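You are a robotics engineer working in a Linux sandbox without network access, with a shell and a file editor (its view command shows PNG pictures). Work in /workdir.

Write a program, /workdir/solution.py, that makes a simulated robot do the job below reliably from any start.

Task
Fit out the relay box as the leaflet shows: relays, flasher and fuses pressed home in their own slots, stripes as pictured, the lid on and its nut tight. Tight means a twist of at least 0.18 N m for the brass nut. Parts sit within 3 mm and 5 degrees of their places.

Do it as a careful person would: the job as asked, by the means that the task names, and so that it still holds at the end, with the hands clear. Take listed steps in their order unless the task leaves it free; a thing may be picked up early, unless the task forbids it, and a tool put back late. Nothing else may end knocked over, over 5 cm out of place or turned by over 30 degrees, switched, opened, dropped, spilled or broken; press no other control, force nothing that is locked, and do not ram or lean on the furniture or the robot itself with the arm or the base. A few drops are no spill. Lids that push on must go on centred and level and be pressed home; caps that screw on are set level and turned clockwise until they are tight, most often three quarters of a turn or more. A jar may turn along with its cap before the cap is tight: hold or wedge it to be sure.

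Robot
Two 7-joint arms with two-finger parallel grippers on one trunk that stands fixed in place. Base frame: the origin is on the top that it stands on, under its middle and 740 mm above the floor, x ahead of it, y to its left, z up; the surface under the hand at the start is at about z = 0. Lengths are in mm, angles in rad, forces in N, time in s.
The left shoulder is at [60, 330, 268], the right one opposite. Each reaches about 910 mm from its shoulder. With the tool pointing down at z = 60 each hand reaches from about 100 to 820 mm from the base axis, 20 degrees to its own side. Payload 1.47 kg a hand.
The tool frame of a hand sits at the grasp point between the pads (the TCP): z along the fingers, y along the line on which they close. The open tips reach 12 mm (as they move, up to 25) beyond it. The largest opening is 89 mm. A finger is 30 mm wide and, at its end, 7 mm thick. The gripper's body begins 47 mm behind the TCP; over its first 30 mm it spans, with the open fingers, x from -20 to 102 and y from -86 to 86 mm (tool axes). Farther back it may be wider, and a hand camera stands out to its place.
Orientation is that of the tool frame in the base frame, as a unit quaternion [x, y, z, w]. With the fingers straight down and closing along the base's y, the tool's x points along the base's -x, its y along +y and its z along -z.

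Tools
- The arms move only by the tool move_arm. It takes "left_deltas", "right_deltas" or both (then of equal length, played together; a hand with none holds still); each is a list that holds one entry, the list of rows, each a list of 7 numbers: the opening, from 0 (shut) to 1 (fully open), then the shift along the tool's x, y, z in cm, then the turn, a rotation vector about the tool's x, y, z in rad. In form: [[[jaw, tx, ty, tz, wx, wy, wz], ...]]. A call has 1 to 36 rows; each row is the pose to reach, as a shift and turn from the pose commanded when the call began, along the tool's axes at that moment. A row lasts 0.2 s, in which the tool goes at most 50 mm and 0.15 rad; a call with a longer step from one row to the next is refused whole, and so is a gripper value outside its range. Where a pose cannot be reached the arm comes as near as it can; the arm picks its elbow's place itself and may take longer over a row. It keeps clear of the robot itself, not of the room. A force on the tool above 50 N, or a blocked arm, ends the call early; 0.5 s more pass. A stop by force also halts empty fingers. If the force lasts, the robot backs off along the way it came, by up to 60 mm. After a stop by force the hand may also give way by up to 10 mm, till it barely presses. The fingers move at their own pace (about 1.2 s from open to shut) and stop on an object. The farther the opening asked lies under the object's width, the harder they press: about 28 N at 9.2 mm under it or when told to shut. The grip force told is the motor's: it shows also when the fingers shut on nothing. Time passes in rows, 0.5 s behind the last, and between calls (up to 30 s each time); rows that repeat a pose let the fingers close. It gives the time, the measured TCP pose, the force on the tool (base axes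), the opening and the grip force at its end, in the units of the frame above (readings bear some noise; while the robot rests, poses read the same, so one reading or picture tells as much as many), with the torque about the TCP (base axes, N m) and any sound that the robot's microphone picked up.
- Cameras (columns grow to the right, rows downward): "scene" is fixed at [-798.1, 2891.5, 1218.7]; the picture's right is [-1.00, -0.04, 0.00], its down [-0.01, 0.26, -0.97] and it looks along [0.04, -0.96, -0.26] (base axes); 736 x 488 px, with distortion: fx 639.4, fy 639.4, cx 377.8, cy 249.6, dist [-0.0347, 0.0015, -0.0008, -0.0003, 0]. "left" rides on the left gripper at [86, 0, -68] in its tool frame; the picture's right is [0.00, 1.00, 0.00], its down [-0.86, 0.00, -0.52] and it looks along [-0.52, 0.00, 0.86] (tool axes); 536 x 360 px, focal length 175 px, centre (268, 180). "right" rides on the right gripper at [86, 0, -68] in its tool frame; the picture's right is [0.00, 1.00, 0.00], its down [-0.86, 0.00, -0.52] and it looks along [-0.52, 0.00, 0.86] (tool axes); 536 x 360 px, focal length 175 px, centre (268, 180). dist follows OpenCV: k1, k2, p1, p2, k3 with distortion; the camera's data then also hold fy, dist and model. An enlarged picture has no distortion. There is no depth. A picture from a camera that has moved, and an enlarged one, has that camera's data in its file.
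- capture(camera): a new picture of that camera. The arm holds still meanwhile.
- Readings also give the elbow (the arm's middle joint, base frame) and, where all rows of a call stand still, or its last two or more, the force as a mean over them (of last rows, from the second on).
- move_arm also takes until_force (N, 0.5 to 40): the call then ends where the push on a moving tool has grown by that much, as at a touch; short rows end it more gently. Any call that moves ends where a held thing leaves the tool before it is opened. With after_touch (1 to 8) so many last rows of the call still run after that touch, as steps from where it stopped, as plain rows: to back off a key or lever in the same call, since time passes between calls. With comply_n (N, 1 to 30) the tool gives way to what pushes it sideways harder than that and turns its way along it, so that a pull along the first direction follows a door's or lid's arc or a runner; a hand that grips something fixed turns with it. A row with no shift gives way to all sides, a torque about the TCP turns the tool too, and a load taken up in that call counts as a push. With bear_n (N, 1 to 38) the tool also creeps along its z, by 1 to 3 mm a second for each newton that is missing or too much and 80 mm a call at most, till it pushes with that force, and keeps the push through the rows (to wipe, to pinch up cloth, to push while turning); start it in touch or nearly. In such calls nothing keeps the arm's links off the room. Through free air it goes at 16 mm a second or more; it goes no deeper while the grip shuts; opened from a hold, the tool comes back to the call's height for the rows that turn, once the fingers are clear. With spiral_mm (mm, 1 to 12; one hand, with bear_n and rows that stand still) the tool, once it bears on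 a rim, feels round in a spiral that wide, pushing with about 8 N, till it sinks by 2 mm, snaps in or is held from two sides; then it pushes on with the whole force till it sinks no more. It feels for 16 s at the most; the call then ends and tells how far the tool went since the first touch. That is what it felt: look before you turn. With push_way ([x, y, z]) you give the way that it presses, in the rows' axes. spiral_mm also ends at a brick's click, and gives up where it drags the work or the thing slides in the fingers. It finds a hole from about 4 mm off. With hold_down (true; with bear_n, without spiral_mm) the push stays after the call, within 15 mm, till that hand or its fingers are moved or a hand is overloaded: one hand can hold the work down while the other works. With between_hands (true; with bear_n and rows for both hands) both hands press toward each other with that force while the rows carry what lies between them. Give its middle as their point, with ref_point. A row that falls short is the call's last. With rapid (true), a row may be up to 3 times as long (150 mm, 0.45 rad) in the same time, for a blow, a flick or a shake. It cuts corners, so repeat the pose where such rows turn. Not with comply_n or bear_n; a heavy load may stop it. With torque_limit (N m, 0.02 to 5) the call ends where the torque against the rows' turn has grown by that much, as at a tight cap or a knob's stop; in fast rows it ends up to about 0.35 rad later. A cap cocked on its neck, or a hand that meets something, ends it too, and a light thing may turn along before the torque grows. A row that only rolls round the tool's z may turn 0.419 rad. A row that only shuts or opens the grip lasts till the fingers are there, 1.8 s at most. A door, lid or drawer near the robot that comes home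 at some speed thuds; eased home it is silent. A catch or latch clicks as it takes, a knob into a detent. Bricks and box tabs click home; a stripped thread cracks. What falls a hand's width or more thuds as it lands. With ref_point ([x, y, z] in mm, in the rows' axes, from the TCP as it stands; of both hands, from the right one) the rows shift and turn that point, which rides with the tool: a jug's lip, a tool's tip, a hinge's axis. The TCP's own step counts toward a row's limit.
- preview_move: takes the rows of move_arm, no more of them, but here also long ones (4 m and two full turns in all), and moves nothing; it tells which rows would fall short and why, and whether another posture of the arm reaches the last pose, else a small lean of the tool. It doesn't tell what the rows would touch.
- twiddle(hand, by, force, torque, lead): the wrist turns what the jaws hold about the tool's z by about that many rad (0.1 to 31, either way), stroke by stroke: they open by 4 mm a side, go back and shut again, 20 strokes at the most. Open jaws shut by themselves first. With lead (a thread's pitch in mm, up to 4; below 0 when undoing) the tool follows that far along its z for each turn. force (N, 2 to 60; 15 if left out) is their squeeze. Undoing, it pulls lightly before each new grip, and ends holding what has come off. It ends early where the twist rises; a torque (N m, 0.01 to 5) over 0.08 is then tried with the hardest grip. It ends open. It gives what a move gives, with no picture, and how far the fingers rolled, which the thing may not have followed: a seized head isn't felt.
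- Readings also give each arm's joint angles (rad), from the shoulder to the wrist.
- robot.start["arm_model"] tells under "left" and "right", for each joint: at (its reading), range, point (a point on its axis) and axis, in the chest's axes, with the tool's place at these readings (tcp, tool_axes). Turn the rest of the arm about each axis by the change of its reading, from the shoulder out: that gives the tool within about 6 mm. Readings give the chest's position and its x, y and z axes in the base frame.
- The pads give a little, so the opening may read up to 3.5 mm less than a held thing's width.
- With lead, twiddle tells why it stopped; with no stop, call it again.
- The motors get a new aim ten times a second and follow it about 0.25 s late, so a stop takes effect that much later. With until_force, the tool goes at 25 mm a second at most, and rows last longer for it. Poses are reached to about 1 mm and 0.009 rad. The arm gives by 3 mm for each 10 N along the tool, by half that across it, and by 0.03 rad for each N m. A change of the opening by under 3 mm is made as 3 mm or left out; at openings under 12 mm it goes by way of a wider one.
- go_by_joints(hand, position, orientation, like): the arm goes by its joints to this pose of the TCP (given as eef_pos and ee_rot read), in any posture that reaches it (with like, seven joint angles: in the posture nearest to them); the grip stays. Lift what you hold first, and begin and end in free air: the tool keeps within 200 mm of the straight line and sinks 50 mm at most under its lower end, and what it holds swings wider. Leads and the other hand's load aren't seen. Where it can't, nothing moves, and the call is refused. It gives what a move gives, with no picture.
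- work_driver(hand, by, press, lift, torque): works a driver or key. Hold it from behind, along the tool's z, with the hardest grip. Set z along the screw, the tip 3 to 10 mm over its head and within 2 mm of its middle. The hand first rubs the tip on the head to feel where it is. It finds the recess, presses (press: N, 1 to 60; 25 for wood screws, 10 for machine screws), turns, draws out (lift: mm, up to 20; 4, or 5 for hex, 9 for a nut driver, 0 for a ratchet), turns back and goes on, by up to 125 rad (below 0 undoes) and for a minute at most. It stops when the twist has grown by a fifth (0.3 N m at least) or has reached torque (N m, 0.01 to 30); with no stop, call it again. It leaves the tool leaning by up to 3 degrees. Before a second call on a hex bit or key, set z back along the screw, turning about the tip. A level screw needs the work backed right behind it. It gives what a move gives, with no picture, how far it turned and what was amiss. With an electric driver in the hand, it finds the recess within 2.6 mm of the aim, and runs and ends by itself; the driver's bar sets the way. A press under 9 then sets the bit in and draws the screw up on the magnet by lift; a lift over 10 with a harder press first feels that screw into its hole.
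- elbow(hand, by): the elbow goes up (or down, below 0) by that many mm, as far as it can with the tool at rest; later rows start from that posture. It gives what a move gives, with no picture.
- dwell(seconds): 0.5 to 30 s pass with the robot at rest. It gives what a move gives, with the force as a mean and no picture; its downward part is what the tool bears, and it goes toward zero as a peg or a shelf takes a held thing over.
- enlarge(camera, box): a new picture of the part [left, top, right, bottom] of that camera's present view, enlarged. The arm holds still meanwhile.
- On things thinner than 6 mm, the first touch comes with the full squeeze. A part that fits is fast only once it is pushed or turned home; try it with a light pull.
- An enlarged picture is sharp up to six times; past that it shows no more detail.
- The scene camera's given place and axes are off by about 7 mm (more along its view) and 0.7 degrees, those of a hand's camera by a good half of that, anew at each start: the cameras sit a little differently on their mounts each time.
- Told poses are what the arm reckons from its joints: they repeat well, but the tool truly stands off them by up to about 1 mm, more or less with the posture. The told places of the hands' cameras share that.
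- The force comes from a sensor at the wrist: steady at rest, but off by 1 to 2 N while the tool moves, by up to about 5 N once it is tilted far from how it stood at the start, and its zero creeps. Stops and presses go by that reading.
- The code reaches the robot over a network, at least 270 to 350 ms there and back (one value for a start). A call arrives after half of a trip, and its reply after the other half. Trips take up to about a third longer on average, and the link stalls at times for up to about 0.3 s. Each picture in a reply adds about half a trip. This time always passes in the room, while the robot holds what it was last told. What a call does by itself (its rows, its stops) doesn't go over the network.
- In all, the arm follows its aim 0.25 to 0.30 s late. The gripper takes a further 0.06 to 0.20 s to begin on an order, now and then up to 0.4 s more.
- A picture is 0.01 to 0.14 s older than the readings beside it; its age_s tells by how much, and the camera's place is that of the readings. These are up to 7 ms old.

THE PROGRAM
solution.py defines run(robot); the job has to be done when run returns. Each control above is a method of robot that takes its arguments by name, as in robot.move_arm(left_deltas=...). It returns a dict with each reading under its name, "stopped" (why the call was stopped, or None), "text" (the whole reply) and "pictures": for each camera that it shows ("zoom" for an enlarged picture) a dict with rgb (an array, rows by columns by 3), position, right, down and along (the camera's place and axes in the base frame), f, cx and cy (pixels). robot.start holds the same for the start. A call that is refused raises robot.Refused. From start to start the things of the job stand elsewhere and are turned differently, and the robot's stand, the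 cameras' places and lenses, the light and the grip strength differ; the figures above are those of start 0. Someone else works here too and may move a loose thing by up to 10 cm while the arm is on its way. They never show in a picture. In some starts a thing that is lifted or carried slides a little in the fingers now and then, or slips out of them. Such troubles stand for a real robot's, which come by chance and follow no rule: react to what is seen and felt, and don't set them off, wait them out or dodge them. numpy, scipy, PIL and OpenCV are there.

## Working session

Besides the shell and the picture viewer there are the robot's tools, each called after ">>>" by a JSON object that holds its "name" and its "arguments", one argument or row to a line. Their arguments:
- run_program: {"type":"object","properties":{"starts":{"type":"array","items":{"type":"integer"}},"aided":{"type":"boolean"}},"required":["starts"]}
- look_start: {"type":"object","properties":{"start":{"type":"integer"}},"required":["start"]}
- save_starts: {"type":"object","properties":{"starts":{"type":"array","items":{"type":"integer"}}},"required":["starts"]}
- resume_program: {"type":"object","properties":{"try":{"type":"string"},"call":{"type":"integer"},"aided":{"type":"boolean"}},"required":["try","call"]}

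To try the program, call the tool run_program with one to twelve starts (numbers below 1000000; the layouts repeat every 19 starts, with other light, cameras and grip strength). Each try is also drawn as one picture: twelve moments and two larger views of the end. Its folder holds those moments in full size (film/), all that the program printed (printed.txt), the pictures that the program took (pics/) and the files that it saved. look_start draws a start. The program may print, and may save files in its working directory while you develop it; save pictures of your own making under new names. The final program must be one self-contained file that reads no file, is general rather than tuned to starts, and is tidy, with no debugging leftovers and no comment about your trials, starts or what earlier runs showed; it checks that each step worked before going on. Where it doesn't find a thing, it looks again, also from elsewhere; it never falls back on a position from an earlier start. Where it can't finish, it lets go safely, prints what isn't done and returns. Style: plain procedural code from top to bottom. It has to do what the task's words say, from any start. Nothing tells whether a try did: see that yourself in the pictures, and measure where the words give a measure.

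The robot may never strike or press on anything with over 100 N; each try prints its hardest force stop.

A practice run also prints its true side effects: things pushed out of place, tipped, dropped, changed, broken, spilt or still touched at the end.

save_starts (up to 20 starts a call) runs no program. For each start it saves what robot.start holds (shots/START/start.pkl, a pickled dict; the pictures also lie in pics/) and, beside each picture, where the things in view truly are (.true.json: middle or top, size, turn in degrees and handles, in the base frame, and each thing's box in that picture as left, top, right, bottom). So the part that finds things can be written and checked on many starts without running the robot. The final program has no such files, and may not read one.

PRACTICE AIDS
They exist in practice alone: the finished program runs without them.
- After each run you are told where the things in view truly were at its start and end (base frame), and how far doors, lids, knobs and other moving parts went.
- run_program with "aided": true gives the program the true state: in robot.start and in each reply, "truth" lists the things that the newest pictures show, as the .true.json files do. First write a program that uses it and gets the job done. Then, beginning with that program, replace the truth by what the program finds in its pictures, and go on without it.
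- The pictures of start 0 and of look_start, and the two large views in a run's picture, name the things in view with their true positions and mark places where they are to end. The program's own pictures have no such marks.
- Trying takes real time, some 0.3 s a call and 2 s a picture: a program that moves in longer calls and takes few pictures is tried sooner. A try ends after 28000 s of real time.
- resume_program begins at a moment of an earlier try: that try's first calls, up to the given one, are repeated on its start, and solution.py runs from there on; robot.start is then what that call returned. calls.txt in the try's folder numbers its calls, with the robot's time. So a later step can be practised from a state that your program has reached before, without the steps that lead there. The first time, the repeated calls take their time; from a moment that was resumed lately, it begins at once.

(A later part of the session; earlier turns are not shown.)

```bash
cd /workdir && cat dev/p6_look.py dev/p7_plan.py
```

```text
# ---------------------------------------------------------------- looking

# Where a hand surveys its own half of the table from: place beside the box, yaw and pitch.
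STATIONS = [((55, 230, 370), 25, 17), ((-40, 290, 300), 90, 15), ((-110, 170, 300), 170, 15),
            ((20, 120, 260), 45, 25)]


def look(hand, point, half):
    """An enlarged picture that shows at least half mm to each side of the point."""
    lens = S["lens"][hand]
    M = inv(tcp(hand) @ lens["mount"] @ S["mount_error"][hand])
    whole = np.array(lens["rgb"].shape[1::-1])
    size = whole * np.clip(lens["f"] * half / apply(M, point)[2] / whole[1], 1 / 12, 1 / 2)
    centre = np.clip(project(lens, M, point), size, whole - size)
    box = [int(round(v)) for v in (*centre - size, *centre + size)]
    view = make_view(call("enlarge", camera=hand, box=box)["pictures"]["zoom"], hand)
    for each in HANDS:
        view["hide"] += placed(tcp(each), gripper(width(each))[:-4])
    if hand in S["boxes"]:
        view["hide"] += fixtures()
    for part in S["fitted"]:
        view["hide"] += placed(part["T"], part["shape"]["solid"])
    return view


def find_box():
    """Seeks the deck, turned any way, in front of the robot."""
    centre = shift(330, 0, DECK_HEIGHT)
    for half in (190, 320):
        for hand in HANDS:
            view = look(hand, centre[:3, 3], half)
            T, score = max((match_deck(view, centre @ turn("z", yaw), half, 2.0)
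                            for yaw in range(0, 360, 4)), key=lambda match: match[1])
            if score > 0.35:
                return T
    raise Trouble("the box is not in sight")


def calibrate_camera(hand):
    side, centre, views = side_of(hand), S["box"][:3, 3], []
    park(other(hand))
    for place, yaw, pitch in (((20, 0, 150), 0, 0), ((0, 40 * side, 190), 80, 0),
                              ((-50, 0, 170), 160, 10), ((40, 170 * side, 310), 45, 15)):
        if travel(hand, [down(centre + place, side * (yaw + more), pitch) for more in (0, 25)]):
            views.append(look(hand, centre, 95))
    S["box"] = S["boxes"][hand] = calibrate(hand, views, S["box"])


def begin(robot):
    """Finds the box and the leaflet, calibrates the cameras and surveys the table."""
    S.update(robot=robot, reading=robot.start, arms=robot.start["arm_model"], aim={}, opening={},
             lens={}, white={}, boxes={}, mount_error={}, held={}, loose=[], hints=[], fitted=[],
             missed=[], used=[], snaps=0)
    for hand in HANDS:
        lens = make_view(robot.start["pictures"][hand], hand)
        S["lens"][hand] = dict(lens, mount=inv(tcp(hand)) @ lens["told"])
        S["aim"][hand], S["opening"][hand] = tcp(hand), width(hand)
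        S["mount_error"][hand], S["held"][hand] = np.eye(4), None
    for hand in HANDS:
        move(hand, down((380, 270 * side_of(hand), 380), 25 * side_of(hand), 15))
    S["box"] = find_box()
    S["leaflet"] = S["box"] @ shift(110, 0, -DECK_HEIGHT)
    wide = [look(hand, S["box"][:3, 3], 999) for hand in HANDS]
    for hand in HANDS[::-1]:
        calibrate_camera(hand)
    leaflet, score = find_leaflet(wide)
    if score > 0.3:
        S["leaflet"] = leaflet
    for hand in HANDS:
        survey(hand, STATIONS[0], KINDS)


def survey(hand, station, kinds):
    """Notes the parts that show on the hand's half of the table, and hints of others."""
    (x, y, z), yaw, pitch = station
    side, centre = side_of(hand), S["box"][:3, 3] * (1, 1, 0)
    park(other(hand))
    goals = [down(centre + (x, side * y, z), side * (yaw + more), pitch) for more in (0, 30)]
    if not travel(hand, goals, FULL_OPENING):
        return
    tiles = [(x, y, 125) for x in (-135, 35) for y in (95, 305)]
    if station is not STATIONS[0]:
        tiles += [(-50, 520, 220), (-220, 200, 220)]
    views = (look(hand, centre + (x, side * y, BOARD_HEIGHT), half) for x, y, half in tiles)
    seen = [part for view in views for kind in kinds
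            for part in sightings(view, kind, station is not STATIONS[0])]
    for part in sorted(seen, key=lambda part: -part["merit"]):
        if part["merit"] > 0.6 and not parts_near(place_of(part), 14):
            S["loose"].append(part)
        elif all(kind != part["kind"] or norm(point - place_of(part)) > 30 for kind, point in
                 S["hints"] + [(each["kind"], place_of(each)) for each in S["loose"] + S["fitted"]]):
            S["hints"].append((part["kind"], place_of(part)))


def close_views(point):
    """Two views of a point, from straight above and aslant."""
    pairs = [(cost, down(point + (0, 0, 152), yaw) @ shift(-75), aside)
             for cost, aside in ((0, shift(85)), (0.4, shift(10, 85)), (0.4, shift(10, -85)))
             for yaw in range(0, 360, 30)]
    for hand in hands_for(point):
        park(other(hand))
        pairs.sort(key=lambda pair: pair[0] + effort(hand, pair[1], pair[1] @ pair[2]))
        for _, first, aside in pairs[:24]:
            second = first @ aside
            room = clearance(gripper(60), line(first, second), obstacles())
            path = room.min() > 10 and route(hand, first, 60, then=[second])
            if path:
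                follow(hand, path, 60)
                view = look(hand, point, 72)
                follow(hand, line(first, second))
                return [view, look(hand, point, 72)]
    return None


def hands_for(point):
    return HANDS if point[1] > S["box"][1, 3] - 40 else HANDS[::-1]


def examine(kind, point):
    """Measures a part of this kind near the point, if there is one, and what lies beside it."""
    views = close_views(point)
    stale = [part for part in S["loose"] if norm((place_of(part) - point)[:2]) < 55
             and (part["kind"] == kind or views and part["shape"] is not LID)]
    forget(*stale)
    if not views:
        return None
    likely = {part["kind"] for part in stale} | {"nut"} | {name for name in KINDS if "fuse" in name}
    fits = []
    for name in [kind] + [name for name in KINDS if name in likely - {kind}]:
        tried = [place_of(part) for part in fits if part["merit"] > 0.8]
        for pair in (views, views[::-1]):
            for place in sorted(patches(pair[0], name), key=lambda place: norm(place - point))[:4]:
                if (norm((place - point)[:2]) < 75 and not parts_near(place, 14)
                        and all(norm(place - before) > 14 for before in tried)):
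                    tried.append(place)
                    fits.append(locate(pair, name, place))
    found = []
    for part in sorted(fits, key=lambda part: -part["merit"]):
        if part["merit"] > 0.55 and not parts_near(place_of(part), 12):
            S["loose"].append(part)
            found += [part] * (part["kind"] == kind)
    return min(found, key=lambda part: norm(place_of(part) - point), default=None)


def find(kind):
    """A loose part of this kind, freshly measured; the table is searched again if need be."""
    searches = [(hand, station) for station in STATIONS[1:] + STATIONS[:1] for hand in HANDS]
    point = S["box"][:3, 3]
    while True:
        known = [part for part in S["loose"] if part["kind"] == kind]
        hints = [k for k, hint in enumerate(S["hints"]) if hint[0] == kind]
        if known or hints:
            point = (place_of(max(known, key=lambda part: part["merit"])) if known
                     else S["hints"].pop(hints[0])[1])
            part = examine(kind, point)
            if part and norm((place_of(part) - point)[:2]) > 25:
                part = examine(kind, place_of(part))
            if part:
                return part
        elif searches:
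            first = len(searches) % 2 == 0 and hands_for(point)[0] == "right"
            survey(*searches.pop(int(first)), [kind])
        else:
            raise Trouble("the %s is nowhere to be seen" % kind)


# ---------------------------------------------------------------- choosing grips
# A grip is the tool's pose in the part's frame.  Choices are weighed by costs.

GAPS = (2.5, 4.5)


def tightness(room):
    return 5 * np.exp(-np.maximum(room, -5) / 1.2)


def hold_at(shape, yaw, bite, opening):
    return shift(z=shape["height"] - bite + tip_depth(opening)) @ down((0, 0, 0), yaw)


def holds(shape):
    """The grips in which a part can be fitted: cost, grip and width."""
    for less in (0, 2.5):
        for yaw in shape["holds"]:
            across = 2 * shape["half"][(yaw // 90 + 1) % 2]
            yield 0.2 * less, hold_at(shape, yaw, shape["bite"] - less, across), across


def seatings(hand, shape, grip, across, seat):
    """The turns of its seat into which a part so held can go, each after its cost."""
    seats = [seat @ turn("z", twin) for twin in shape["twins"]]
    tools = [S["box"] @ T @ grip for T in seats]
    room = clearance(gripper(across + 5), tools, obstacles())
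    return sorted(((0.3 * tightness(gap) + effort(hand, tool), T)
                   for gap, tool, T in zip(room, tools, seats)), key=lambda way: way[0])


def laid(shape, grip, rest):
    """The part at rest on z = 0, or tipped a little if that spares the tool a steep lean."""
    tool = rest @ grip
    tip = np.radians(np.clip(lean(tool) - 42, 0, 27))
    T = pose(spin(unit(np.cross(tool[:3, 2], (0, 0, -1))) * tip)) @ rest
    return shift(z=-corners(placed(T, shape["blocks"]))[:, 2].min()) @ T


def pick_costs(part, grips, blocks):
    """Fingers may come nearer to what the part lies on than to what stands beside it."""
    tools = part["T"] @ grips
    room = np.minimum(clearance(blocks, shift(z=2.3) @ tools, obstacles(but=part)),
                      clearance(blocks, grips, part["shape"]["blocks"]))
    costs = tightness(room) + (lean(tools[0]) / 40) ** 2
    for missed in S["missed"]:
        costs += 2.5 * ((norm(tools[:, :3, 3] - missed[:3, 3], axis=1) < 10)
                        & (np.abs(tools[:, :3, 1] @ missed[:3, 1]) > 0.9))
    return costs


def onward_costs(shape, grips, across):
    """The costs of passing a part so held to the other hand, and of setting it down."""
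    fingers = gripper(across)[:-4]
    passing = np.min([1 + cost + tightness(clearance(fingers, grips,
                                                     placed(hold, gripper(wide + 15)[:-4])))
                      for cost, hold, wide in holds(shape) if hold[1, 0] < 0.01], axis=0)
    laying = np.full(len(grips), 99.0)
    for rest in shape["layings"]:
        tools = laid(shape, grips[0], rest) @ grips
        if lean(tools[0]) < 53:
            room = clearance(fingers, shift(z=2.3) @ tools, [TABLE])
            laying = np.minimum(laying, 2.5 + tightness(room) + (lean(tools[0]) / 80) ** 2)
    return passing, laying


def other_grips(part):
    """The best grip for each pinch and slant: cost, grip, width, gap and what follows it."""
    for pinch in part["shape"]["pinches"]:
        for slant in range(0, 360, 15):
            D, across = pinch["T"] @ turn("y", slant), pinch["width"]
            if lean(part["T"] @ D) > 48:
                continue
            x, _, z = (pinch["spots"] @ turn("y", slant)[:3, :3]).T
            places = grid(span(24, 2), z.min() + pinch["cover"] + np.arange(0, 9, 0.75))
            spare = np.minimum(15 - np.abs(x - places[:, :1]), places[:, 1:] - z).max(1)
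            spare -= pinch["cover"] - 1e-6
            grips = np.array([D @ shift(u, 0, depth - tip_depth(across)) for u, depth in places])
            keep = (spare >= 0) & (clearance(gripper(across)[:2], part["T"] @ grips,
                                             fixtures()[:2]) > -0.5)
            if not keep.any():
                continue
            grips, spare = grips[keep], spare[keep]
            picking = np.array([pick_costs(part, grips, gripper(across + 2 * gap)[:-4])
                                for gap in GAPS])
            keep = picking.min(0) < 11
            if not keep.any():
                continue
            grips, spare, picking = grips[keep], spare[keep], picking[:, keep]
            onward = np.array(onward_costs(part["shape"], grips, across))
            costs = picking.min(0) + onward.min(0) + 0.6 * np.exp(-spare / 2)
            k = costs.argmin()
            for flip in (0, 180):
                yield (costs[k] - picking[:, k].min(), grips[k] @ turn("z", flip), across,
                       GAPS[picking[:, k].argmin()], ("pass", "lay")[onward[:, k].argmin()])


def weighed(part, seat, grips):
    """Plans to pick the part up in these grips, with either hand, the best first."""
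    plans = []
    for cost, grip, across, gap, then in grips:
        tool = part["T"] @ grip
        cost += pick_costs(part, grip[None], gripper(across + 2 * gap))[0]
        for rank, hand in enumerate(hands_for(tool[:3, 3])):
            total = cost + 1.2 * rank + effort(hand, tool)
            if then == "fit":
                total += seatings(hand, part["shape"], grip, across, seat)[0][0]
            plans.append({"cost": total, "hand": hand, "grip": grip, "width": across, "gap": gap,
                          "then": then})
    return sorted(plans, key=lambda plan: plan["cost"])


def pick_plans(part, seat):
    """Plans to pick a part up; those in which it can be fitted at once come first, if good."""
    direct = weighed(part, seat, [(cost, grip, across, gap, "fit")
                                  for cost, grip, across in holds(part["shape"]) for gap in GAPS
                                  if lean(part["T"] @ grip) < 58])
    yield from (plan for plan in direct[:8] if plan["cost"] < 2.5)
    yield from sorted(direct + weighed(part, seat, other_grips(part)),
                      key=lambda plan: plan["cost"])[:60]


def easiest(part, seat):
    """The part itself or, if it is hemmed in, a neighbour that is better moved away first."""
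    def cost(part):
        return next(pick_plans(part, seat), {"cost": 99})["cost"]

    if cost(part) < 6.5:
        return part
    near = [each for each in S["loose"] if norm(place_of(each) - place_of(part)) < 55]
    return min(near, key=lambda each: cost(each) + 2.5 * (each is not part))


def meetings(giver, grip, hold):
    """Poses for a part to change hands in, with each tool leaning in from its own side."""
    half = np.arccos(np.clip(grip[:3, 2] @ hold[:3, 2], -1, 1)) / 2
    across = np.sin(half) * side_of(giver)
    R = Rotation.align_vectors([(0, -across, -np.cos(half)), (0, across, -np.cos(half)), (0, 0, 1)],
                               [grip[:3, 2], hold[:3, 2], grip[:3, 0]], [1, 1, 0.01])[0]
    x, y = max(S["box"][0, 3] - 110, 215), S["box"][1, 3]
    for cost, place in ((0, (x, y, 150)), (0.6, (x + 50, y, 210))):
        for yaw in span(40, 20):
            yield cost + abs(yaw) / 100, shift(*place) @ turn("z", yaw) @ pose(R.as_matrix())
```

```bash
cd /workdir && cat dev/p8_work.py dev/debug.py
```

```text
# ---------------------------------------------------------------- handling parts

def lower(hand, distance, **options):
    return move(hand, shift(z=-distance) @ S["aim"][hand], **options)


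def reach_in(hand, T):
    """Goes gently to T; tells whether nothing was in the way."""
    if move(hand, T, step=5, until_force=6):
        return True
    short = norm((tcp(hand) - T)[:3, 3])
    advance(hand, -0.7)
    return short < 2.5


def grip_part(hand, across):
    return -4.5 < set_jaws(hand, 0) - across < 3


def let_go(hand, gap):
    held, S["held"][hand] = S["held"][hand], None
    set_jaws(hand, min(FULL_OPENING, held["width"] + 2 * gap))


def held_pose(hand):
    return tcp(hand) @ inv(S["held"][hand]["grip"])


def deck_in(view, hand):
    """The box as one view has it past what the hand holds, or None if it doesn't show well."""
    view = dict(view, hide=view["hide"] + placed(held_pose(hand), S["held"][hand]["shape"]["solid"]))
    box, eye = S["boxes"][view["hand"]], camera(view)
    ray = (box - eye)[:3, 3]
    steps = span(2 + norm(ray) / 45, 1)
    offset = (slid([view], DECK, box, grid(steps, steps, [0]), 1)[1] - box)[:3, 3]
    box = about(eye[:3, 3], pose(spin(np.cross(ray, offset) / (ray @ ray)))) @ box
    box, score = refine([view], DECK, box, (1.5, 1.5, 1.5, 0.25, 0.25, 0.25), eye, 50)
    return box if score > 0.5 else None


def measure_grip(hand):
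    """Looks with both cameras how the part sits in the fingers, where it may have slid or swung.

    The two views are tied together by the deck.  Gives the box, as this hand sees it, and the
    hand's view of the part.
    """
    held, tool, T = S["held"][hand], tcp(hand), held_pose(hand)
    shape, centre = held["shape"], middle(held["shape"], T)
    spot = apply(S["box"], np.clip(apply(inv(S["box"]), centre), (-25, -70, 0), (25, 70, 0)))
    box = deck_in(look(hand, spot, 70), hand)
    box = S["boxes"][hand] if box is None else box
    views = [look(hand, centre, 22 + max(shape["half"]))]
    aside = look(other(hand), (centre + S["box"][:3, 3]) / 2, 110)
    seen = deck_in(aside, hand)
    if seen is not None:
        views.append(dict(aside, told=box @ inv(seen) @ aside["told"]))
    least = sum(outline(view, shape, T)[4].sum() for view in views)
    axes = pose(tool[:3, :3], centre)
    offsets = grid(span(10, 1), [0], span(12, 1)) @ tool[:3, :3].T
    swung = [slid(views, shape, about(centre, pose(spin(tool[:3, 1] * angle))) @ T, offsets)
             for angle in np.radians(span(40, 5))]
    fits = [refine(views, shape, guess, (3, 0.7, 3, 1, 5, 1), axes, least)
            for guess in best(swung, 3)]
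    T, score = refine(views, shape, T, (2, 0.5, 1.5, 0.5, 1, 0.5), axes, least)
    T, score = max([(T, score + 0.07)] + fits, key=lambda fit: fit[1])
    if score * min(1, 0.6 + paint_share(views, held["kind"], T)) < 0.4:
        raise Trouble("the %s does not sit properly in the fingers" % held["kind"])
    held["grip"] = inv(T) @ tool
    return box, views[0]


def pick_up(part, seat):
    """Picks a measured part up in the best way that is open; gives the plan that it took."""
    for plan in pick_plans(part, seat):
        hand, opening = plan["hand"], plan["width"] + 2 * plan["gap"]
        tool = part["T"] @ plan["grip"]
        park(other(hand))
        path = plan["cost"] < 14 and route(hand, tool @ shift(z=-55), opening,
                                           then=[tool, shift(z=max(45, 145 - tool[2, 3])) @ tool])
        if path:
            break
    else:
        raise Trouble("there is no way to get at the %s" % part["kind"])
    follow(hand, path, opening)
    shape, spread = part["shape"], (2, 2, 0.2, 0.2, 0.2, 2)
    view = look(hand, place_of(part), 25 + max(shape["half"]))
    T, score = refine([view], shape, part["T"], spread)
    if score < 0.35 or norm(middle(shape, T) - place_of(part)) > 4:
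        S["missed"].append(tool)
        raise Trouble("the %s is not where it was" % part["kind"])
    part["T"] = refine(part["views"] + [view, view], shape, T, spread)[0]
    if not (reach_in(hand, part["T"] @ plan["grip"]) and grip_part(hand, plan["width"])):
        S["missed"].append(tool)
        set_jaws(hand, opening)
        raise Trouble("the fingers missed the %s" % part["kind"])
    forget(part)
    S["held"][hand] = dict(part, grip=inv(part["T"]) @ tcp(hand), width=plan["width"])
    if not (lower(hand, -20, step=7) and lower(hand, -25)):
        raise Trouble("the %s is caught on something" % part["kind"])
    return plan


def set_down(hand):
    """Leaves the held part on a free spot of the board, away from where it has lain before."""
    held = S["held"][hand]
    shape, grip = held["shape"], held["grip"]
    blocks, around = hand_blocks(hand), obstacles()[2:] + PEDESTALS
    spots = apply(S["box"], grid(np.arange(-140, 71, 30), span(330, 30),
                                 [BOARD_HEIGHT - DECK_HEIGHT]))
    spots = spots[off_pedestals(spots) > 220]
    as_held = pose((down((0, 0, 0)) @ inv(grip))[:3, :3])
    S["used"].append(held["T"][:3, 3])
    ways = []
    for rest in [*shape["layings"], as_held]:
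        T = laid(shape, grip, rest)
        floor = clearance(gripper(held["width"])[:-4], [T @ grip], [TABLE])[0]
        if lean(T @ grip) < 58 and floor > -2.5 or rest is as_held:
            tools = [shift(*spot) @ turn("z", yaw) @ T @ grip
                     for spot in spots for yaw in range(0, 360, 60)]
            rooms = clearance(blocks, tools, around).clip(max=30)
            ways += [(5 * (rest is as_held) + lean(tool) / 60 - room / 10 + effort(hand, tool)
                      + (norm((S["used"] - tool[:3, 3])[:, :2], axis=1) < 60).sum()
                      + norm((tool - tcp(hand))[:2, 3]) / 400, tool)
                     for tool, room in zip(tools, rooms) if room > 8]
    for _, tool in sorted(ways, key=lambda way: way[0])[:90:3]:
        path = route(hand, shift(z=45) @ tool, then=[tool])
        if path:
            follow(hand, path)
            lower(hand, 55, step=5, until_force=4)
            if (tcp(hand) - tool)[2, 3] < 14:
                lower(hand, -0.7)
                leave(held, held_pose(hand))
                let_go(hand, 4)
                advance(hand, -50)
                return
            lower(hand, -30)
    park(hand)
    raise Trouble("there is no room to set the %s down" % held["kind"])


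def hand_over(giver, seat):
    """Passes the held part to the other hand, which takes it so that it can be fitted."""
    taker, held = other(giver), S["held"][giver]
    shape, ways = held["shape"], []
    for cost, hold, across in holds(shape):
        room = clearance(gripper(held["width"]), [held["grip"]], placed(hold, gripper(across + 15)))
        cost += tightness(room[0]) + seatings(taker, shape, hold, across, seat)[0][0]
        ways += [(cost + more + effort(giver, T @ held["grip"]) + effort(taker, T @ hold),
                  T, hold, across) for more, T in meetings(giver, held["grip"], hold)]
    for cost, T, hold, across in sorted(ways, key=lambda way: way[0])[:12]:
        if cost < 9 and travel(giver, [T @ held["grip"]]):
            first, T = measure_grip(giver)[1], held_pose(giver)
            room = clearance(gripper(held["width"]), [held["grip"]],
                             placed(hold, gripper(across + 15)))
            path = room[0] > -0.5 and route(taker, T @ hold @ shift(z=-85), across + 15)
            if path:
                follow(taker, path, across + 15)
                break
    else:
        raise Trouble("the hands cannot pass the %s" % held["kind"])
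    advance(taker, 50)
    second = look(taker, middle(shape, T), 22 + max(shape["half"]))
    T = refine([first, second, second], shape, T, (1.5, 1.5, 1.5, 1, 1, 1))[0]
    if not (reach_in(taker, T @ hold) and grip_part(taker, across)):
        set_jaws(taker, across + 15)
        advance(taker, -85)
        raise Trouble("the %s hand missed the %s" % (taker, held["kind"]))
    S["held"][taker] = dict(held, grip=inv(T) @ tcp(taker), width=across)
    let_go(giver, 8)
    advance(giver, -85)
    park(giver)
    return taker


def fetch(kind, seat):
    """Gets a part of this kind into a hand, held ready for its seat; gives that hand."""
    for _ in range(5):
        for hand in HANDS:
            park(hand)
        part = find(kind)
        chosen = easiest(part, seat)
        plan = pick_up(chosen, seat)
        if chosen is part and plan["then"] == "fit":
            return plan["hand"]
        if chosen is part and plan["then"] == "pass":
            return hand_over(plan["hand"], seat)
        set_down(plan["hand"])
    raise Trouble("the %s cannot be taken the right way up" % kind)


# ---------------------------------------------------------------- fitting parts

def approach(hand, seat, height):
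    """Takes the held part to a height over its seat; gives the turn of the seat that it chose."""
    held = S["held"][hand]
    park(other(hand))
    for _ in range(2):
        for _, turned in seatings(hand, held["shape"], held["grip"], held["width"], seat)[:4]:
            tool = S["boxes"][hand] @ turned @ held["grip"]
            path = route(hand, shift(z=height) @ tool, then=[tool])
            if path:
                follow(hand, path)
                return turned
        park(hand)
    raise Trouble("the %s hand cannot reach the seat" % hand)


def hover(hand, seat, height):
    """Lines the held part up at a height over its seat, by sight; gives the seat's pose."""
    held = S["held"][hand]
    seat = approach(hand, seat, height + held["shape"]["pins"] + 14)
    for _ in range(5):
        T = measure_grip(hand)[0] @ seat
        goal = shift(z=height) @ T @ held["grip"]
        if lean(goal) > 30 or clearance(gripper(held["width"]), [T @ held["grip"]], obstacles()) < 0:
            raise Trouble("the %s is held too badly to be fitted" % held["kind"])
        if norm((goal - tcp(hand))[:3, 3]) < 1.5:
            break
        over = line(S["aim"][hand], shift(z=max(0, (tcp(hand) - goal)[2, 3])) @ goal, step=5)
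        if not play(hand, over + line(over[-1], goal, step=5), until_force=8):
            raise Trouble("the %s met something over its seat" % held["kind"])
    return T


def press(hand, limit):
    """Pushes straight down, giving way sideways, until a snap or until the force is at the limit.

    Gives the tool's pose under that push, and eases off.
    """
    tare, snaps = force(hand), S["snaps"]
    lower(hand, 35, step=3, until_force=5)
    aim = S["aim"][hand]
    for _ in range(20):
        load = force(hand) - tare
        if load[2] > limit - 1.5 or S["snaps"] > snaps:
            break
        aim = shift(*np.clip(0.25 * load[:2], -1.5, 1.5),
                    -np.clip((limit - load[2]) / 3, 0.8, 4)) @ aim
        if not play(hand, [aim]):
            break
        S["aim"][hand] = aim
    pressed = tcp(hand)
    play(hand, [pressed])
    return pressed


def insert(hand, seat, entry, push):
    """Puts the held part into or onto its seat, which it first meets entry mm above home."""
    held = S["held"][hand]
    for _ in range(3):
        T = hover(hand, seat, entry + 7)
        move(hand, shift(z=entry + 3) @ T @ held["grip"])
        for feeling in (False, True):
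            if feeling:
                play(hand, [S["aim"][hand]] * 3, bear_n=min(push, 12), spiral_mm=3)
            snaps = S["snaps"]
            if (inv(T) @ press(hand, min(push, 12)) @ inv(held["grip"]))[2, 3] < entry - 2.8:
                if push > 12 and S["snaps"] == snaps:
                    press(hand, push)
                let_go(hand, 2.5)
                S["fitted"].append(dict(held, T=S["box"] @ seat, hand=hand))
                return T
        lower(hand, -15)
    raise Trouble("the %s does not go in" % held["kind"])


def feel_top(hand, shape, T, push, spots=((0, 0),)):
    """Presses on a part's top with shut fingers; gives how high it stands above the pose T."""
    yaw = min(shape["holds"], key=lambda yaw: abs(wrapped(
        heading(T @ down((0, 0, 0), yaw)) - heading(tcp(hand)))))
    heights = []
    for spot in spots:
        tool = T @ shift(*spot) @ hold_at(shape, yaw, 0, 0)
        lower(hand, (tcp(hand) - tool)[2, 3] - 24)
        move(hand, shift(z=24) @ tool)
        set_jaws(hand, 0)
        lower(hand, 10)
        heights.append((press(hand, push) - tool)[2, 3])
    lower(hand, -30)
    return max(heights)


def fit_plug(kind, seat):
    hand = fetch(kind, seat)
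    shape, snaps = KINDS[kind][0], S["snaps"]
    T = insert(hand, seat, shape["pins"], 32)
    for push in (44, 47, 48.5):
        if -3 < feel_top(hand, shape, T, 14 if S["snaps"] > snaps else push) < 2:
            return
        snaps = S["snaps"]
    leave(S["fitted"].pop(), T)
    raise Trouble("the %s is not home" % kind)


def fit_lid(kind, seat):
    hand = fetch(kind, seat)
    T = insert(hand, seat, STUD_LENGTH - seat[2, 3], 25)
    for push in (30, 44, 48):
        if -3 < feel_top(hand, LID, T, push, ((0, 25), (0, -25))) < 2:
            return
    leave(S["fitted"].pop(), T)
    raise Trouble("the lid is not home")


def fit_nut(kind, seat):
    hand = fetch(kind, seat)
    T = insert(hand, seat, STUD_LENGTH - seat[2, 3], 8)
    for _ in range(8):
        set_jaws(hand, 36)
        move(hand, shift(*T[:3, 3]) @ hold_at(NUT, heading(tcp(hand)) + 180, 8.5, 27), step=10)
        reply = call("twiddle", hand=hand, by=20, force=20, torque=NUT_TORQUE, lead=1)
        S["aim"][hand], S["opening"][hand] = tcp(hand), width(hand)
        if "torque asked for" in (reply["stopped"] or ""):
            if feel_top(hand, NUT, T, 6) < 2:
                return
            break
    leave(S["fitted"].pop(), T)
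    raise Trouble("the nut is not tight")


def recover():
    """Draws both hands back and empties them."""
    for hand in sorted(HANDS, key=lambda hand: bool(S["held"][hand])):
        if S["held"][hand]:
            lower(hand, -35, step=10)
            set_down(hand)
        elif tcp(hand)[2, 3] < 200:
            advance(hand, -50)


def persist(step, kind, seat):
    """Carries a step out, starting it afresh when something goes wrong."""
    S["missed"], S["used"] = [], []
    for attempt in range(8):
        try:
            if attempt:
                recover()
            return step(kind, seat)
        except Trouble as trouble:
            print("%s: %s" % (kind, trouble))
    raise Trouble("the %s could not be fitted" % kind)


def run(robot):
    steps = [(fit_plug, kind, seat) for kind, seat in PLUGS]
    steps += [(fit_lid, "lid", LID_SEAT), (fit_nut, "nut", NUT_SEAT)]
    try:
        begin(robot)
        while steps:
            persist(*steps[0])
            steps.pop(0)
    except Trouble as trouble:
        print("Stopped, as %s. Not done: %s." % (trouble, ", ".join(step[1] for step in steps)))
    try:
        if S["boxes"]:
            recover()
            for hand in HANDS:
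                park(hand)
    except Trouble as trouble:
        print("The hands are not clear, as %s." % trouble)
    if not steps:
        print("The relay box is fitted out.")


# ======== development hooks
import pickle, time, traceback
np.set_printoptions(precision=2, suppress=True, linewidth=200)
LOG = []
def note(*a):
    with open('notes.txt', 'a') as f: print('[%.0f #%d]' % (S['reading']['time_s'], S.get('n', 0)), *a, file=f)
def brief(T):
    return '%s %s' % (np.round(T[:3, 3], 1), np.round(Rotation.from_matrix(T[:3, :3]).as_rotvec(degrees=True), 1))
def toolstr(T):
    return '%s l%.0f c%.0f' % (np.round(T[:3, 3], 1), lean(T), np.degrees(np.arctan2(-T[1, 0], -T[0, 0])))
def slim(part):
    return part and {k: v for k, v in part.items() if k not in ('views', 'shape')}
def state():
    d = {k: S.get(k) for k in ('mount_error', 'white', 'box', 'boxes', 'leaflet', 'hints', 'missed', 'aim', 'opening')}
    d.update(loose=[slim(p) for p in S['loose']], fitted=[slim(p) for p in S['fitted']], held={h: slim(p) for h, p in S['held'].items()},
             reading={k: v for k, v in S['reading'].items() if k not in ('pictures', 'truth', 'arm_model')})
    return pickle.dumps(d)
_call = call
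def call(control, **a):
    S['n'] = S.get('n', 0) + 1
    r = _call(control, **a)
    if r.get('truth'): S['truth_now'] = r['truth']
    extra = [l for l in r['text'].split('\n') if l and not l.startswith(('left_', 'right_', 'chest', 'time_s', 'left joints', 'right joints', 'head pan'))]
    opts = {k: v for k, v in a.items() if not k.endswith('deltas')}
    hand = a.get('hand') or a.get('camera') or ('left' if 'left_deltas' in a else 'right')
    if control in ('enlarge', 'capture'):
        p = dict(r['pictures']['zoom' if control == 'enlarge' else hand])
        p.update(name=[f.name for f in traceback.extract_stack() if f.name[0] != '<'][-3], hand=hand, tcp={h: tcp(h) for h in HANDS}, width={h: width(h) for h in HANDS}, truth=r.get('truth'), n=S['n'], state=state())
        with open('log.pkl', 'ab') as f: pickle.dump(p, f)
        LOG.append(0); note('pic', len(LOG) - 1, hand[0], p['name'])
    elif control == 'preview_move':
        if 'every row is in reach' not in r:
            row = a[hand + '_deltas'][0]; note('preview', hand[0], len(row), toolstr(S['aim'][hand] @ small(np.r_[np.array(row[-1][1:4]) * 10, row[-1][4:]])), *extra)
    else:
        note(control if control != 'move_arm' else 'mv%d' % len(a[hand + '_deltas'][0]), hand[0], toolstr(tcp(hand)), 'F', r[hand + '_force'], 'w', width(hand), 'g', r[hand + '_gripper_force'], 'q', *np.round(r[hand + '_joint angles'], 1), opts or '', *extra)
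    return r
def hook(name, before=None, after=None):
    inner = globals()[name]
    def wrapper(*a, **k):
        t = time.process_time(); kept = before(*a, **k) if before else None
        try: r = inner(*a, **k)
        except Trouble as e:
            if not getattr(e, 'noted', 0): e.noted = 1; note('*TROUBLE in', name, e)
            raise
        if after: after(r, kept, time.process_time() - t, *a, **k)
        return r
    wrapper.__code__ = wrapper.__code__.replace(co_name='<hook>')
    globals()[name] = wrapper
def partstr(p): return '%s %s z%s m%.2f' % (p['kind'], np.round(place_of(p)), np.round(p['T'][:3, 2], 2), p['merit'])
hook('persist', lambda step, kind, seat: note('*STEP', kind, seat[:3, 3]))
hook('locate', None, lambda r, k, t, *a: note('locate', partstr(r), '%.1fs' % t))
hook('examine', None, lambda r, k, t, kind, p: note('*examine', kind, np.round(p), '->', r and partstr(r), '%.1fs' % t))
hook('survey', None, lambda r, k, t, h, st, kinds: note('*survey', h, st, '%.1fs' % t, '\n    ' + '\n    '.join(partstr(p) for p in S['loose'] if p['kind'] in kinds), '\n    hints', [(k, *np.round(p).astype(int).tolist()) for k, p in S['hints'] if k in kinds]))
hook('calibrate', None, lambda r, k, t, h, *a: note('*calibrate', h, brief(r), brief(S['mount_error'][h])))
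hook('find_leaflet', None, lambda r, *a: note('*leaflet', brief(r[0]), r[1]))
hook('find_box', None, lambda r, *a: note('*box', brief(r)))
hook('pick_up', None, lambda r, k, t, part, seat: note('*picked', part['kind'], r['hand'][0], r['then'], 'cost %.1f w%.0f gap%.1f' % (r['cost'], r['width'], r['gap']), toolstr(part['T'] @ r['grip'])))
def truemid(h):
    c = middle(S['held'][h]['shape'], held_pose(h)); T = held_pose(h); c = apply(T, (0, 0, (S['held'][h]['shape']['height'] - S['held'][h]['shape']['pins']) / 2))
    return [np.round(tcp(h)[:3, :3].T @ (t['centre'] - c), 1) for t in S.get('truth_now', []) if norm(t['centre'] - c) < 16][:1]
hook('press', None, lambda r, k, t, h, lim: S['held'][h] and note('pressed', lim, 'height %.1f' % ((r @ inv(S['held'][h]['grip']))[2, 3] - 58)))
hook('measure_grip', lambda h: S['held'][h]['grip'].copy(), lambda r, G, t, h: note('grip', 'err', *truemid(h), 'mid', apply(inv(S['held'][h]['grip']), middle(S['held'][h]['shape'], np.eye(4))) - apply(inv(G), middle(S['held'][h]['shape'], np.eye(4))), 'rot', np.degrees(rotvec(inv(S['held'][h]['grip']) @ G)), 'score', np.round(S.get('scores', [])[-4:], 2)))
hook('deck_in', None, lambda r, k, t, v, h: note('deck', v['hand'][0], None if r is None else brief(inv(S['boxes'][v['hand']]) @ r), '%.2f' % S['scores'][-1]))
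hook('refine', None, lambda r, *a, **k: S.setdefault('scores', []).append(r[1]))
hook('hover', None, lambda r, k, t, h, seat, height: note('hover', brief(inv(S['boxes'][h] @ seat) @ r), 'deck %.2f' % S['scores'][-1]))
hook('feel_top', None, lambda r, *a: note('*top %.1f' % r, 'snaps', S['snaps']))
hook('insert', None, lambda r, *a: note('*inserted', 'snaps', S['snaps']))
for _n in ('travel', 'fit_plug', 'fit_lid', 'fit_nut', 'recover', 'hand_over', 'set_down', 'park'): hook(_n)
_run = run
def run(robot):
    try:
        _run(robot)
    except Exception:
        note('*CRASH', traceback.format_exc()); print(traceback.format_exc()[-500:])
    finally:
        import resource; note('*END', resource.getrusage(0).ru_maxrss // 1000, 'MB', 'cpu %.0f' % time.process_time())
```

```bash
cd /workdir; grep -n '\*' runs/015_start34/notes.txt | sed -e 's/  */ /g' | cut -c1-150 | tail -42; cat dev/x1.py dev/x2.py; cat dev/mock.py
```

```text
969:[1712 #809] *picked blue fuse l fit cost 0.4 w9 gap4.5 [208.4 58.9 59.8] l0 c61
977:[1712 #816] *TROUBLE in hover the left hand cannot reach the seat
1088:[1796 #921] *examine blue fuse [298. 299. 37.] -> blue fuse [279. 311. 16.] z[-0.9 0.43 0. ] m0.86 11.4s
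1096:[1828 #929] *picked blue fuse l pass cost 2.3 w29 gap4.5 [295.6 303.2 37.5] l0 c155
1136:[1888 #966] *inserted snaps 8
1145:[1900 #974] *top -0.0 snaps 8
1146:[1900 #974] *STEP yellow fuse [-22. -43.5 0. ]
1156:[1911 #981] *examine yellow fuse [412. 312. 16.] -> yellow fuse [412. 312. 16.] z[ 0.99 -0.12 -0. ] m0.96 5.1s
1163:[1929 #988] *picked yellow fuse l lay cost 3.4 w29 gap4.5 [410.6 312.3 37.5] l0 c173
1198:[1963 #1022] *examine yellow fuse [217. 66. 17.] -> yellow fuse [216. 65. 16.] z[ 0.87 0.49 -0. ] m0.99 2.4s
1220:[1993 #1045] *picked yellow fuse r pass cost 3.4 w29 gap4.5 [200.9 56.5 37.4] l0 c-150
1242:[2020 #1068] *TROUBLE in hover the left hand cannot reach the seat
1294:[2067 #1120] *examine yellow fuse [209. 59. 38.] -> yellow fuse [209. 84. 16.] z[0. 1. 0.] m0.89 1.1s
1300:[2073 #1125] *examine yellow fuse [209. 84. 16.] -> yellow fuse [209. 84. 16.] z[0. 1. 0.] m0.93 1.0s
1307:[2087 #1132] *picked yellow fuse l pass cost 2.2 w29 gap4.5 [209.3 65.9 37.9] l0 c90
1349:[2149 #1171] *inserted snaps 9
1360:[2166 #1181] *top -0.1 snaps 9
1361:[2166 #1181] *STEP red fuse [-22. -72.5 0. ]
1371:[2177 #1188] *examine red fuse [274. 365. 16.] -> red fuse [274. 365. 16.] z[-0.08 -1. -0. ] m0.91 5.0s
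1378:[2197 #1195] *picked red fuse l pass cost 2.3 w29 gap4.5 [275.1 383.2 37.5] l0 c-95
1417:[2253 #1231] *inserted snaps 10
1428:[2267 #1241] *top -0.0 snaps 10
1429:[2267 #1241] *STEP lid [ 0. 0. 43.]
1441:[2272 #1246] *examine lid [ 393. -251. 69.] -> lid [ 393. -251. 69.] z[0. 0. 1.] m0.75 7.7s
1448:[2293 #1253] *picked lid r fit cost 0.8 w40 gap4.5 [ 392.9 -250.4 89.3] l0 c96
1481:[2334 #1281] *inserted snaps 10
1507:[2370 #1306] *top -0.0 snaps 10
1508:[2370 #1306] *STEP nut [ 0. 0. 53.]
1550:[2401 #1346] *examine nut [231. -37. 20.] -> nut [231. -36. 20.] z[0. 0. 1.] m0.79 5.3s
1647:[2484 #1444] *picked nut r fit cost 1.5 w27 gap4.5 [231.2 -35.2 42.7] l0 c5
1649:[2486 #1446] *TROUBLE in hover the nut slipped out of the fingers
1693:[2522 #1488] *examine nut [231. -35. 21.] -> nut [230. -35. 20.] z[0. 0. 1.] m0.77 5.4s
1817:[2619 #1613] *TROUBLE in pick_up the nut slipped out of the fingers
1862:[2655 #1655] *examine nut [230. -34. 21.] -> nut [230. -34. 20.] z[ 0. -0. 1.] m0.79 6.5s
1884:[2678 #1677] *TROUBLE in travel the left hand did not get where it was sent
1925:[2706 #1715] *examine nut [230. -34. 20.] -> nut [230. -34. 20.] z[0. 0. 1.] m0.79 5.3s
2022:[2789 #1813] *TROUBLE in pick_up the nut slipped out of the fingers
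2066:[2825 #1855] *examine nut [230. -32. 21.] -> nut [231. -32. 20.] z[ 0. -0. 1.] m0.75 5.2s
2095:[2863 #1885] *picked nut r fit cost 1.5 w27 gap4.5 [230.8 -30.5 42.7] l0 c1
2118:[2890 #1904] *inserted snaps 10
2137:[3068 #1922] *top -0.0 snaps 10
2140:[3074 #1925] *END

def _run(robot):
    S.update(robot=robot, reading=robot.start, arms=robot.start["arm_model"], aim={}, opening={},
             lens={}, white={}, boxes={}, mount_error={}, held={}, loose=[], hints=[], fitted=[],
             missed=[], used=[], snaps=0)
    for hand in HANDS:
        lens = make_view(robot.start["pictures"][hand], hand)
        S["lens"][hand] = dict(lens, mount=inv(tcp(hand)) @ lens["told"])
        S["aim"][hand], S["opening"][hand] = tcp(hand), width(hand)
        S["mount_error"][hand], S["held"][hand] = np.eye(4), None
    for hand in HANDS:
        move(hand, down((380, 270 * side_of(hand), 380), 25 * side_of(hand), 15))
    S["box"] = find_box()
    S["leaflet"] = S["box"] @ shift(110, 0, -DECK_HEIGHT)
    for hand in HANDS:
        s = side_of(hand)
        note('*go', travel(hand, [down((320, s * 520, 300), s * 225)], 15), S['reading'][hand + '_joint angles'], S['reading'][hand + '_elbow'])
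    for hand in HANDS:
        s = side_of(hand)
        call('capture', camera=hand)
        look(hand, S['box'][:3, 3] + (0, 0, 25), 100)
        for x, y, z in ((320, 520, 340), (320, 520, 380), (320, 520, 420), (320, 520, 460), (320, 570, 340), (380, 520, 380), (260, 520, 340)):
            T = down((x, s * y, z), s * 225)
            A = S['aim'][hand]
            path = line(A, T) + line(T, T @ turn('z', 120)) + line(T @ turn('z', 120), T) + line(T, T @ turn('z', -120))
            note('*try', hand, x, y, z, str(shortfall(hand, path))[:200])
    for hand in HANDS:
        s = side_of(hand)
        note('*go', travel(hand, [down((320, s * 520, 340), s * 220)], 15), S['reading'][hand + '_joint angles'], S['reading'][hand + '_elbow'])
        call('capture', camera=hand)
        look(hand, S['box'][:3, 3] + (0, 0, 25), 100)
PLUGS = [PLUGS[0], PLUGS[4]]
import sys,traceback;sys.path.insert(0,'/workdir/dev')
exec(open('/workdir/dev/off.py').read())
from lay import truth
exec(open('/workdir/dev/kin2.py').read())
def tool(T): return '%s lean%.0f cam%.0f' % (np.round(T[:3, 3]), lean(T), np.degrees(np.arctan2(-T[1, 0], -T[0, 0])))
class Mock:
    class Refused(Exception): pass
    def __init__(s,n):
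        s.start=pickle.load(open(f'/workdir/shots/{n}/start.pkl','rb')); s.r=dict(s.start); s.n=0; s.rows=0
    def move_arm(s,left_deltas=None,right_deltas=None,**o):
        h='left' if left_deltas else 'right'; rows=(left_deltas or right_deltas)[0]; s.n+=1; s.rows+=len(rows)
        assert 1<=len(rows)<=36
        A=tcp(h); q=np.array(s.r[h+'_joint angles'],float); prev=A
        for r in rows:
            T=A@small(np.r_[np.array(r[1:4])*10,r[4:]]); D=inv(prev)@T; prev=T
            assert norm(D[:3,3])<50.01 and norm(rotvec(D))<.1501,(D,)
            for _ in range(6):
                F,P,ax=arm_pose(h,q); miss=np.r_[(T-F)[:3,3]/300,cv2.Rodrigues(T[:3,:3]@F[:3,:3].T)[0].ravel()]
                J=np.vstack([np.cross(ax,F[:3,3]-P).T/300,ax.T]); Ji=J.T@inv(J@J.T+1e-3*np.eye(6)); q+=Ji@miss+(np.eye(7)-Ji@J)@(-.1*q*[0,0,1,0,1,0,0])
        s.r=dict(s.r); s.r.update({h+'_eef_pos':T[:3,3],h+'_ee_rot':Rotation.from_matrix(T[:3,:3]).as_quat(),h+'_joint angles':q,h+'_grip_width':max(rows[-1][0]*88.9,s.w.get(h,0) if rows[-1][0]==0 else 0),'text':'','stopped':None})
        return s.r
    def preview_move(s,**a): s.n+=1; return {'every row is in reach':'','text':''}
    def twiddle(s,**a): return dict(s.r,stopped='torque asked for')
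def world(n):
    T=truth(n); b=[t for t in T if t['name']=='relay box'][0]['centre']; parts=[]; k=0; rng=np.random.default_rng(n)
    F=[t for t in json.load(open(f'/workdir/shots/{n}/pics/000_left.true.json'))['things'] if t['name']=='blade fuse']
    F+=[t for t in T if t['name']=='blade fuse' and all(t['centre']!=f['centre'] for f in F)]
    for t,(kind,_) in zip(F,PLUGS[4:]):
        parts.append((kind,shift(*t['centre'][:2],t['centre'][2]-.55)@turn('z',t['yaw'])@turn('y',t['tilt'])@turn('z',90)@shift(z=-4.45)))
    for t in T:
        c=t['centre']; kind={'lamp relay':'black relay','horn relay':'purple relay','flasher can':'flasher'}.get(t['name'])
        if kind: parts.append((kind,shift(*c[:2],30)@turn('z',t['yaw']+90)))
        if t['name']=='clear lid': parts.append(('lid',shift(*c[:2],64)@turn('z',t['yaw']+90)))
        if t['name']=='brass nut': parts.append(('nut',shift(*c)@turn('z',t['yaw'])@turn('y',t['tilt'])@shift(z=-7.5)))
    return shift(*b[:2],58),[dict(kind=k,shape=KINDS[k][0],T=T,merit=1,views=[]) for k,T in parts]
import json
def begin(robot):
    S.update(robot=robot, reading=robot.start, arms=robot.start["arm_model"], aim={h:tcp(h) for h in ()}, opening={}, held={h:None for h in HANDS}, hints=[], fitted=[], missed=[], used=[], snaps=0)
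    for h in HANDS: S['aim'][h],S['opening'][h]=tcp(h),width(h)
    S['box'],S['loose']=world(N); S['boxes']={h:S['box'] for h in HANDS}; S['leaflet']=S['box']@shift(125,0,-58); robot.w={}
    for h in HANDS: move(h, down((380, 270 * side_of(h), 380), 25 * side_of(h), 15))
    if ONLY: 
        for k,seat in PLUGS[:4]:
            p=[p for p in S['loose'] if p['kind']==k][0]; forget(p); S['fitted'].append(dict(p,T=S['box']@seat))
        del PLUGS[:4]
def look(*a): return {'hide':[]}
def refine(views,shape,T,*a,**k): return T,1
def measure_grip(h,b): pass
def deck_in(v,h): return S["box"]
def find(kind):
    P=sorted([p for p in S['loose'] if p['kind']==kind],key=lambda p:-p['merit'])
    if not P: raise SystemExit
    if not close_views(place_of(P[0])): print('   no close views',kind)
    return P[0]
def grip_part(h,a): S['robot'].w[h]=a; set_jaws(h,0); return True
def press(h,l):
    held=S['held'][h]; lower(h,{id(LID):28,id(NUT):12}.get(id(held['shape']),14) if held else 14); return tcp(h)
_pick=pick_up
def pick_up(part,seat):
    t=time.process_time(); p=_pick(part,seat); T=part['T']@p['grip']
    if p['cost']>float(sys.argv[3]): print('  ',part['kind'],p['hand'][0],p['then'],'cost %.1f w%.0f gap%.1f'%(p['cost'],p['width'],p['gap']),tool(T),'%.1fs'%(time.process_time()-t))
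    return p
_let=let_go
def let_go(h,gap):
    held=S['held'][h]; _let(h,gap); S['robot'].w[h]=0
    if gap==4:
        T=tcp(h)@inv(held['grip']); print('   laid',tool(tcp(h)),np.round(T[:3,2],2))
        S['loose'][-1]['T']=level_pose(held['shape'],shift(z=9)@T) if level_pose(held['shape'],shift(z=9)@T) is not None else shift(z=9)@T
ONLY=False
for N in range(int(sys.argv[1]),int(sys.argv[2])):
    R=Mock(N); t=time.process_time()
    try: run(R)
    except SystemExit: pass
    print(N,'calls',R.n,'rows',R.rows,'cpu %.0f'%(time.process_time()-t),flush=True)
```

```bash
cd /workdir && sed -n '1640,1650p;1810,1818p;2016,2023p;2088,2100p' runs/015_start34/notes.txt | sed -e 's/  */ /g' | cut -c1-200
```

```text
[2473 #1438] mv21 r [ 247.8 -129. 176.8] l0 c-36 F [-0.4, 0.1, 1.6] w 36.0 j7 -2.0 
[2475 #1439] mv7 r [231.2 -36.3 98.2] l0 c5 F [-0.2, 0.3, 1.6] w 36.0 j7 -2.3 
[2475 #1440] pic 187 r pick_up
[2479 #1441] mv12 r [232.3 -36. 42.5] l0 c5 F [-0.3, 0.7, 1.6] w 36.0 j7 -2.2 {'until_force': 6}
[2481 #1442] mv1 r [232.4 -35.8 42.9] l0 c5 F [-0.4, 0.6, 2.1] w 26.6 j7 -2.2 
[2483 #1443] mv3 r [232.2 -35.6 63.1] l0 c5 F [-0.1, 0.1, 1.5] w 26.6 j7 -2.3 
[2484 #1444] mv1 r [231.5 -35. 88. ] l0 c5 F [-0.4, 0.6, 1.8] w 26.6 j7 -2.3 
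[2484 #1444] *picked nut r fit cost 1.5 w27 gap4.5 [231.2 -35.2 42.7] l0 c5
[2486 #1446] mv6 r [231.8 -35.4 95.1] l0 c5 F [-1.0, 0.8, 1.1] w 0.0 j7 -2.3 stopped in row 1 (right hand): the held thing left the tool; the commanded pose is now the measured one
[2486 #1446] *TROUBLE in hover the nut slipped out of the fingers
[2487 #1447] mv2 r [231.7 -35.3 144.9] l0 c5 F [-0.4, 0.0, 1.4] w 0.0 j7 -2.4 
[2608 #1607] mv21 r [ 247.1 -127.7 177.9] l0 c-36 F [-0.2, 0.1, 1.5] w 36.0 j7 -1.9 
[2610 #1608] mv7 r [229.1 -35.6 97.3] l0 c6 F [0.0, -0.3, 1.9] w 36.0 j7 -2.3 
[2610 #1609] pic 190 r pick_up
[2614 #1610] mv11 r [230.1 -34.9 42.6] l0 c6 F [-0.1, 0.6, 1.9] w 36.0 j7 -2.2 {'until_force': 6}
[2616 #1611] mv1 r [230.3 -34.7 43. ] l0 c6 F [0.1, 0.2, 2.3] w 26.6 j7 -2.2 
[2618 #1612] mv3 r [230.4 -34.5 63. ] l0 c6 F [0.4, 0.7, 1.4] w 21.2 j7 -2.3 
[2619 #1613] mv1 r [230.1 -34.7 63.5] l0 c6 F [0.1, 0.6, 2.2] w 0.0 j7 -2.3 stopped in row 1 (right hand): the held thing left the tool; the commanded pose is now the measured one
[2619 #1613] *TROUBLE in pick_up the nut slipped out of the fingers
[2620 #1614] mv2 r [229. -35.6 113.1] l0 c6 F [0.4, 0.4, 1.8] w 0.0 j7 -2.3 
[2780 #1808] mv6 r [229.5 -33.1 97.3] l0 c-6 F [0.2, 0.0, 1.9] w 36.0 j7 -2.1 
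[2780 #1809] pic 195 r pick_up
[2784 #1810] mv11 r [229.8 -33.1 42.6] l0 c-6 F [0.5, 0.5, 1.8] w 36.0 j7 -2.0 {'until_force': 6}
[2786 #1811] mv1 r [229.8 -33.2 42.8] l0 c-6 F [0.6, 0.1, 2.2] w 25.9 j7 -2.0 
[2788 #1812] mv3 r [229.8 -32.6 62.5] l0 c-6 F [0.2, 0.1, 1.7] w 23.8 j7 -2.1 
[2789 #1813] mv1 r [229.9 -33. 68.9] l0 c-6 F [0.3, -0.1, 2.0] w 0.0 j7 -2.1 stopped in row 1 (right hand): the held thing left the tool; the commanded pose is now the measured one
[2789 #1813] *TROUBLE in pick_up the nut slipped out of the fingers
[2790 #1814] mv2 r [229.2 -33.3 119.4] l0 c-6 F [0.5, 0.2, 1.4] w 0.0 j7 -2.1 
[2852 #1879] mv21 r [ 247.4 -124.7 178.4] l0 c-40 F [0.3, -0.2, 1.7] w 36.0 j7 -1.9 
[2854 #1880] mv7 r [230.6 -31.7 98. ] l0 c1 F [0.5, 0.6, 2.5] w 36.0 j7 -2.2 
[2854 #1881] pic 198 r pick_up
[2859 #1882] mv12 r [231. -30.2 43.3] l0 c1 F [0.6, 0.9, 2.1] w 36.0 j7 -2.1 {'until_force': 6}
[2860 #1883] mv1 r [231. -30.2 42.3] l0 c1 F [0.5, 0.8, 1.8] w 26.6 j7 -2.1 
[2862 #1884] mv3 r [230.5 -30.5 62.8] l0 c1 F [0.2, 0.4, 1.2] w 26.6 j7 -2.2 
[2863 #1885] mv1 r [230.9 -30.6 87.6] l0 c1 F [1.1, 0.7, 1.8] w 26.6 j7 -2.2 
[2863 #1885] *picked nut r fit cost 1.5 w27 gap4.5 [230.8 -30.5 42.7] l0 c1
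[2867 #1887] mv6 r [345.8 1.7 177.1] l0 c0 F [0.2, 0.7, 1.2] w 26.6 j7 -2.3 
[2867 #1888] pic 199 r hover
[2867 #1889] pic 200 r measure_grip
[2867 #1890] pic 201 l measure_grip
[2867 #1890] grip err [ 1.8 -0.8 -2.5] mid [-2.11 1.4 1.95] rot [ 0.44 -3.07 0.02] score [0.72 0.72 0.72 0.63]
```

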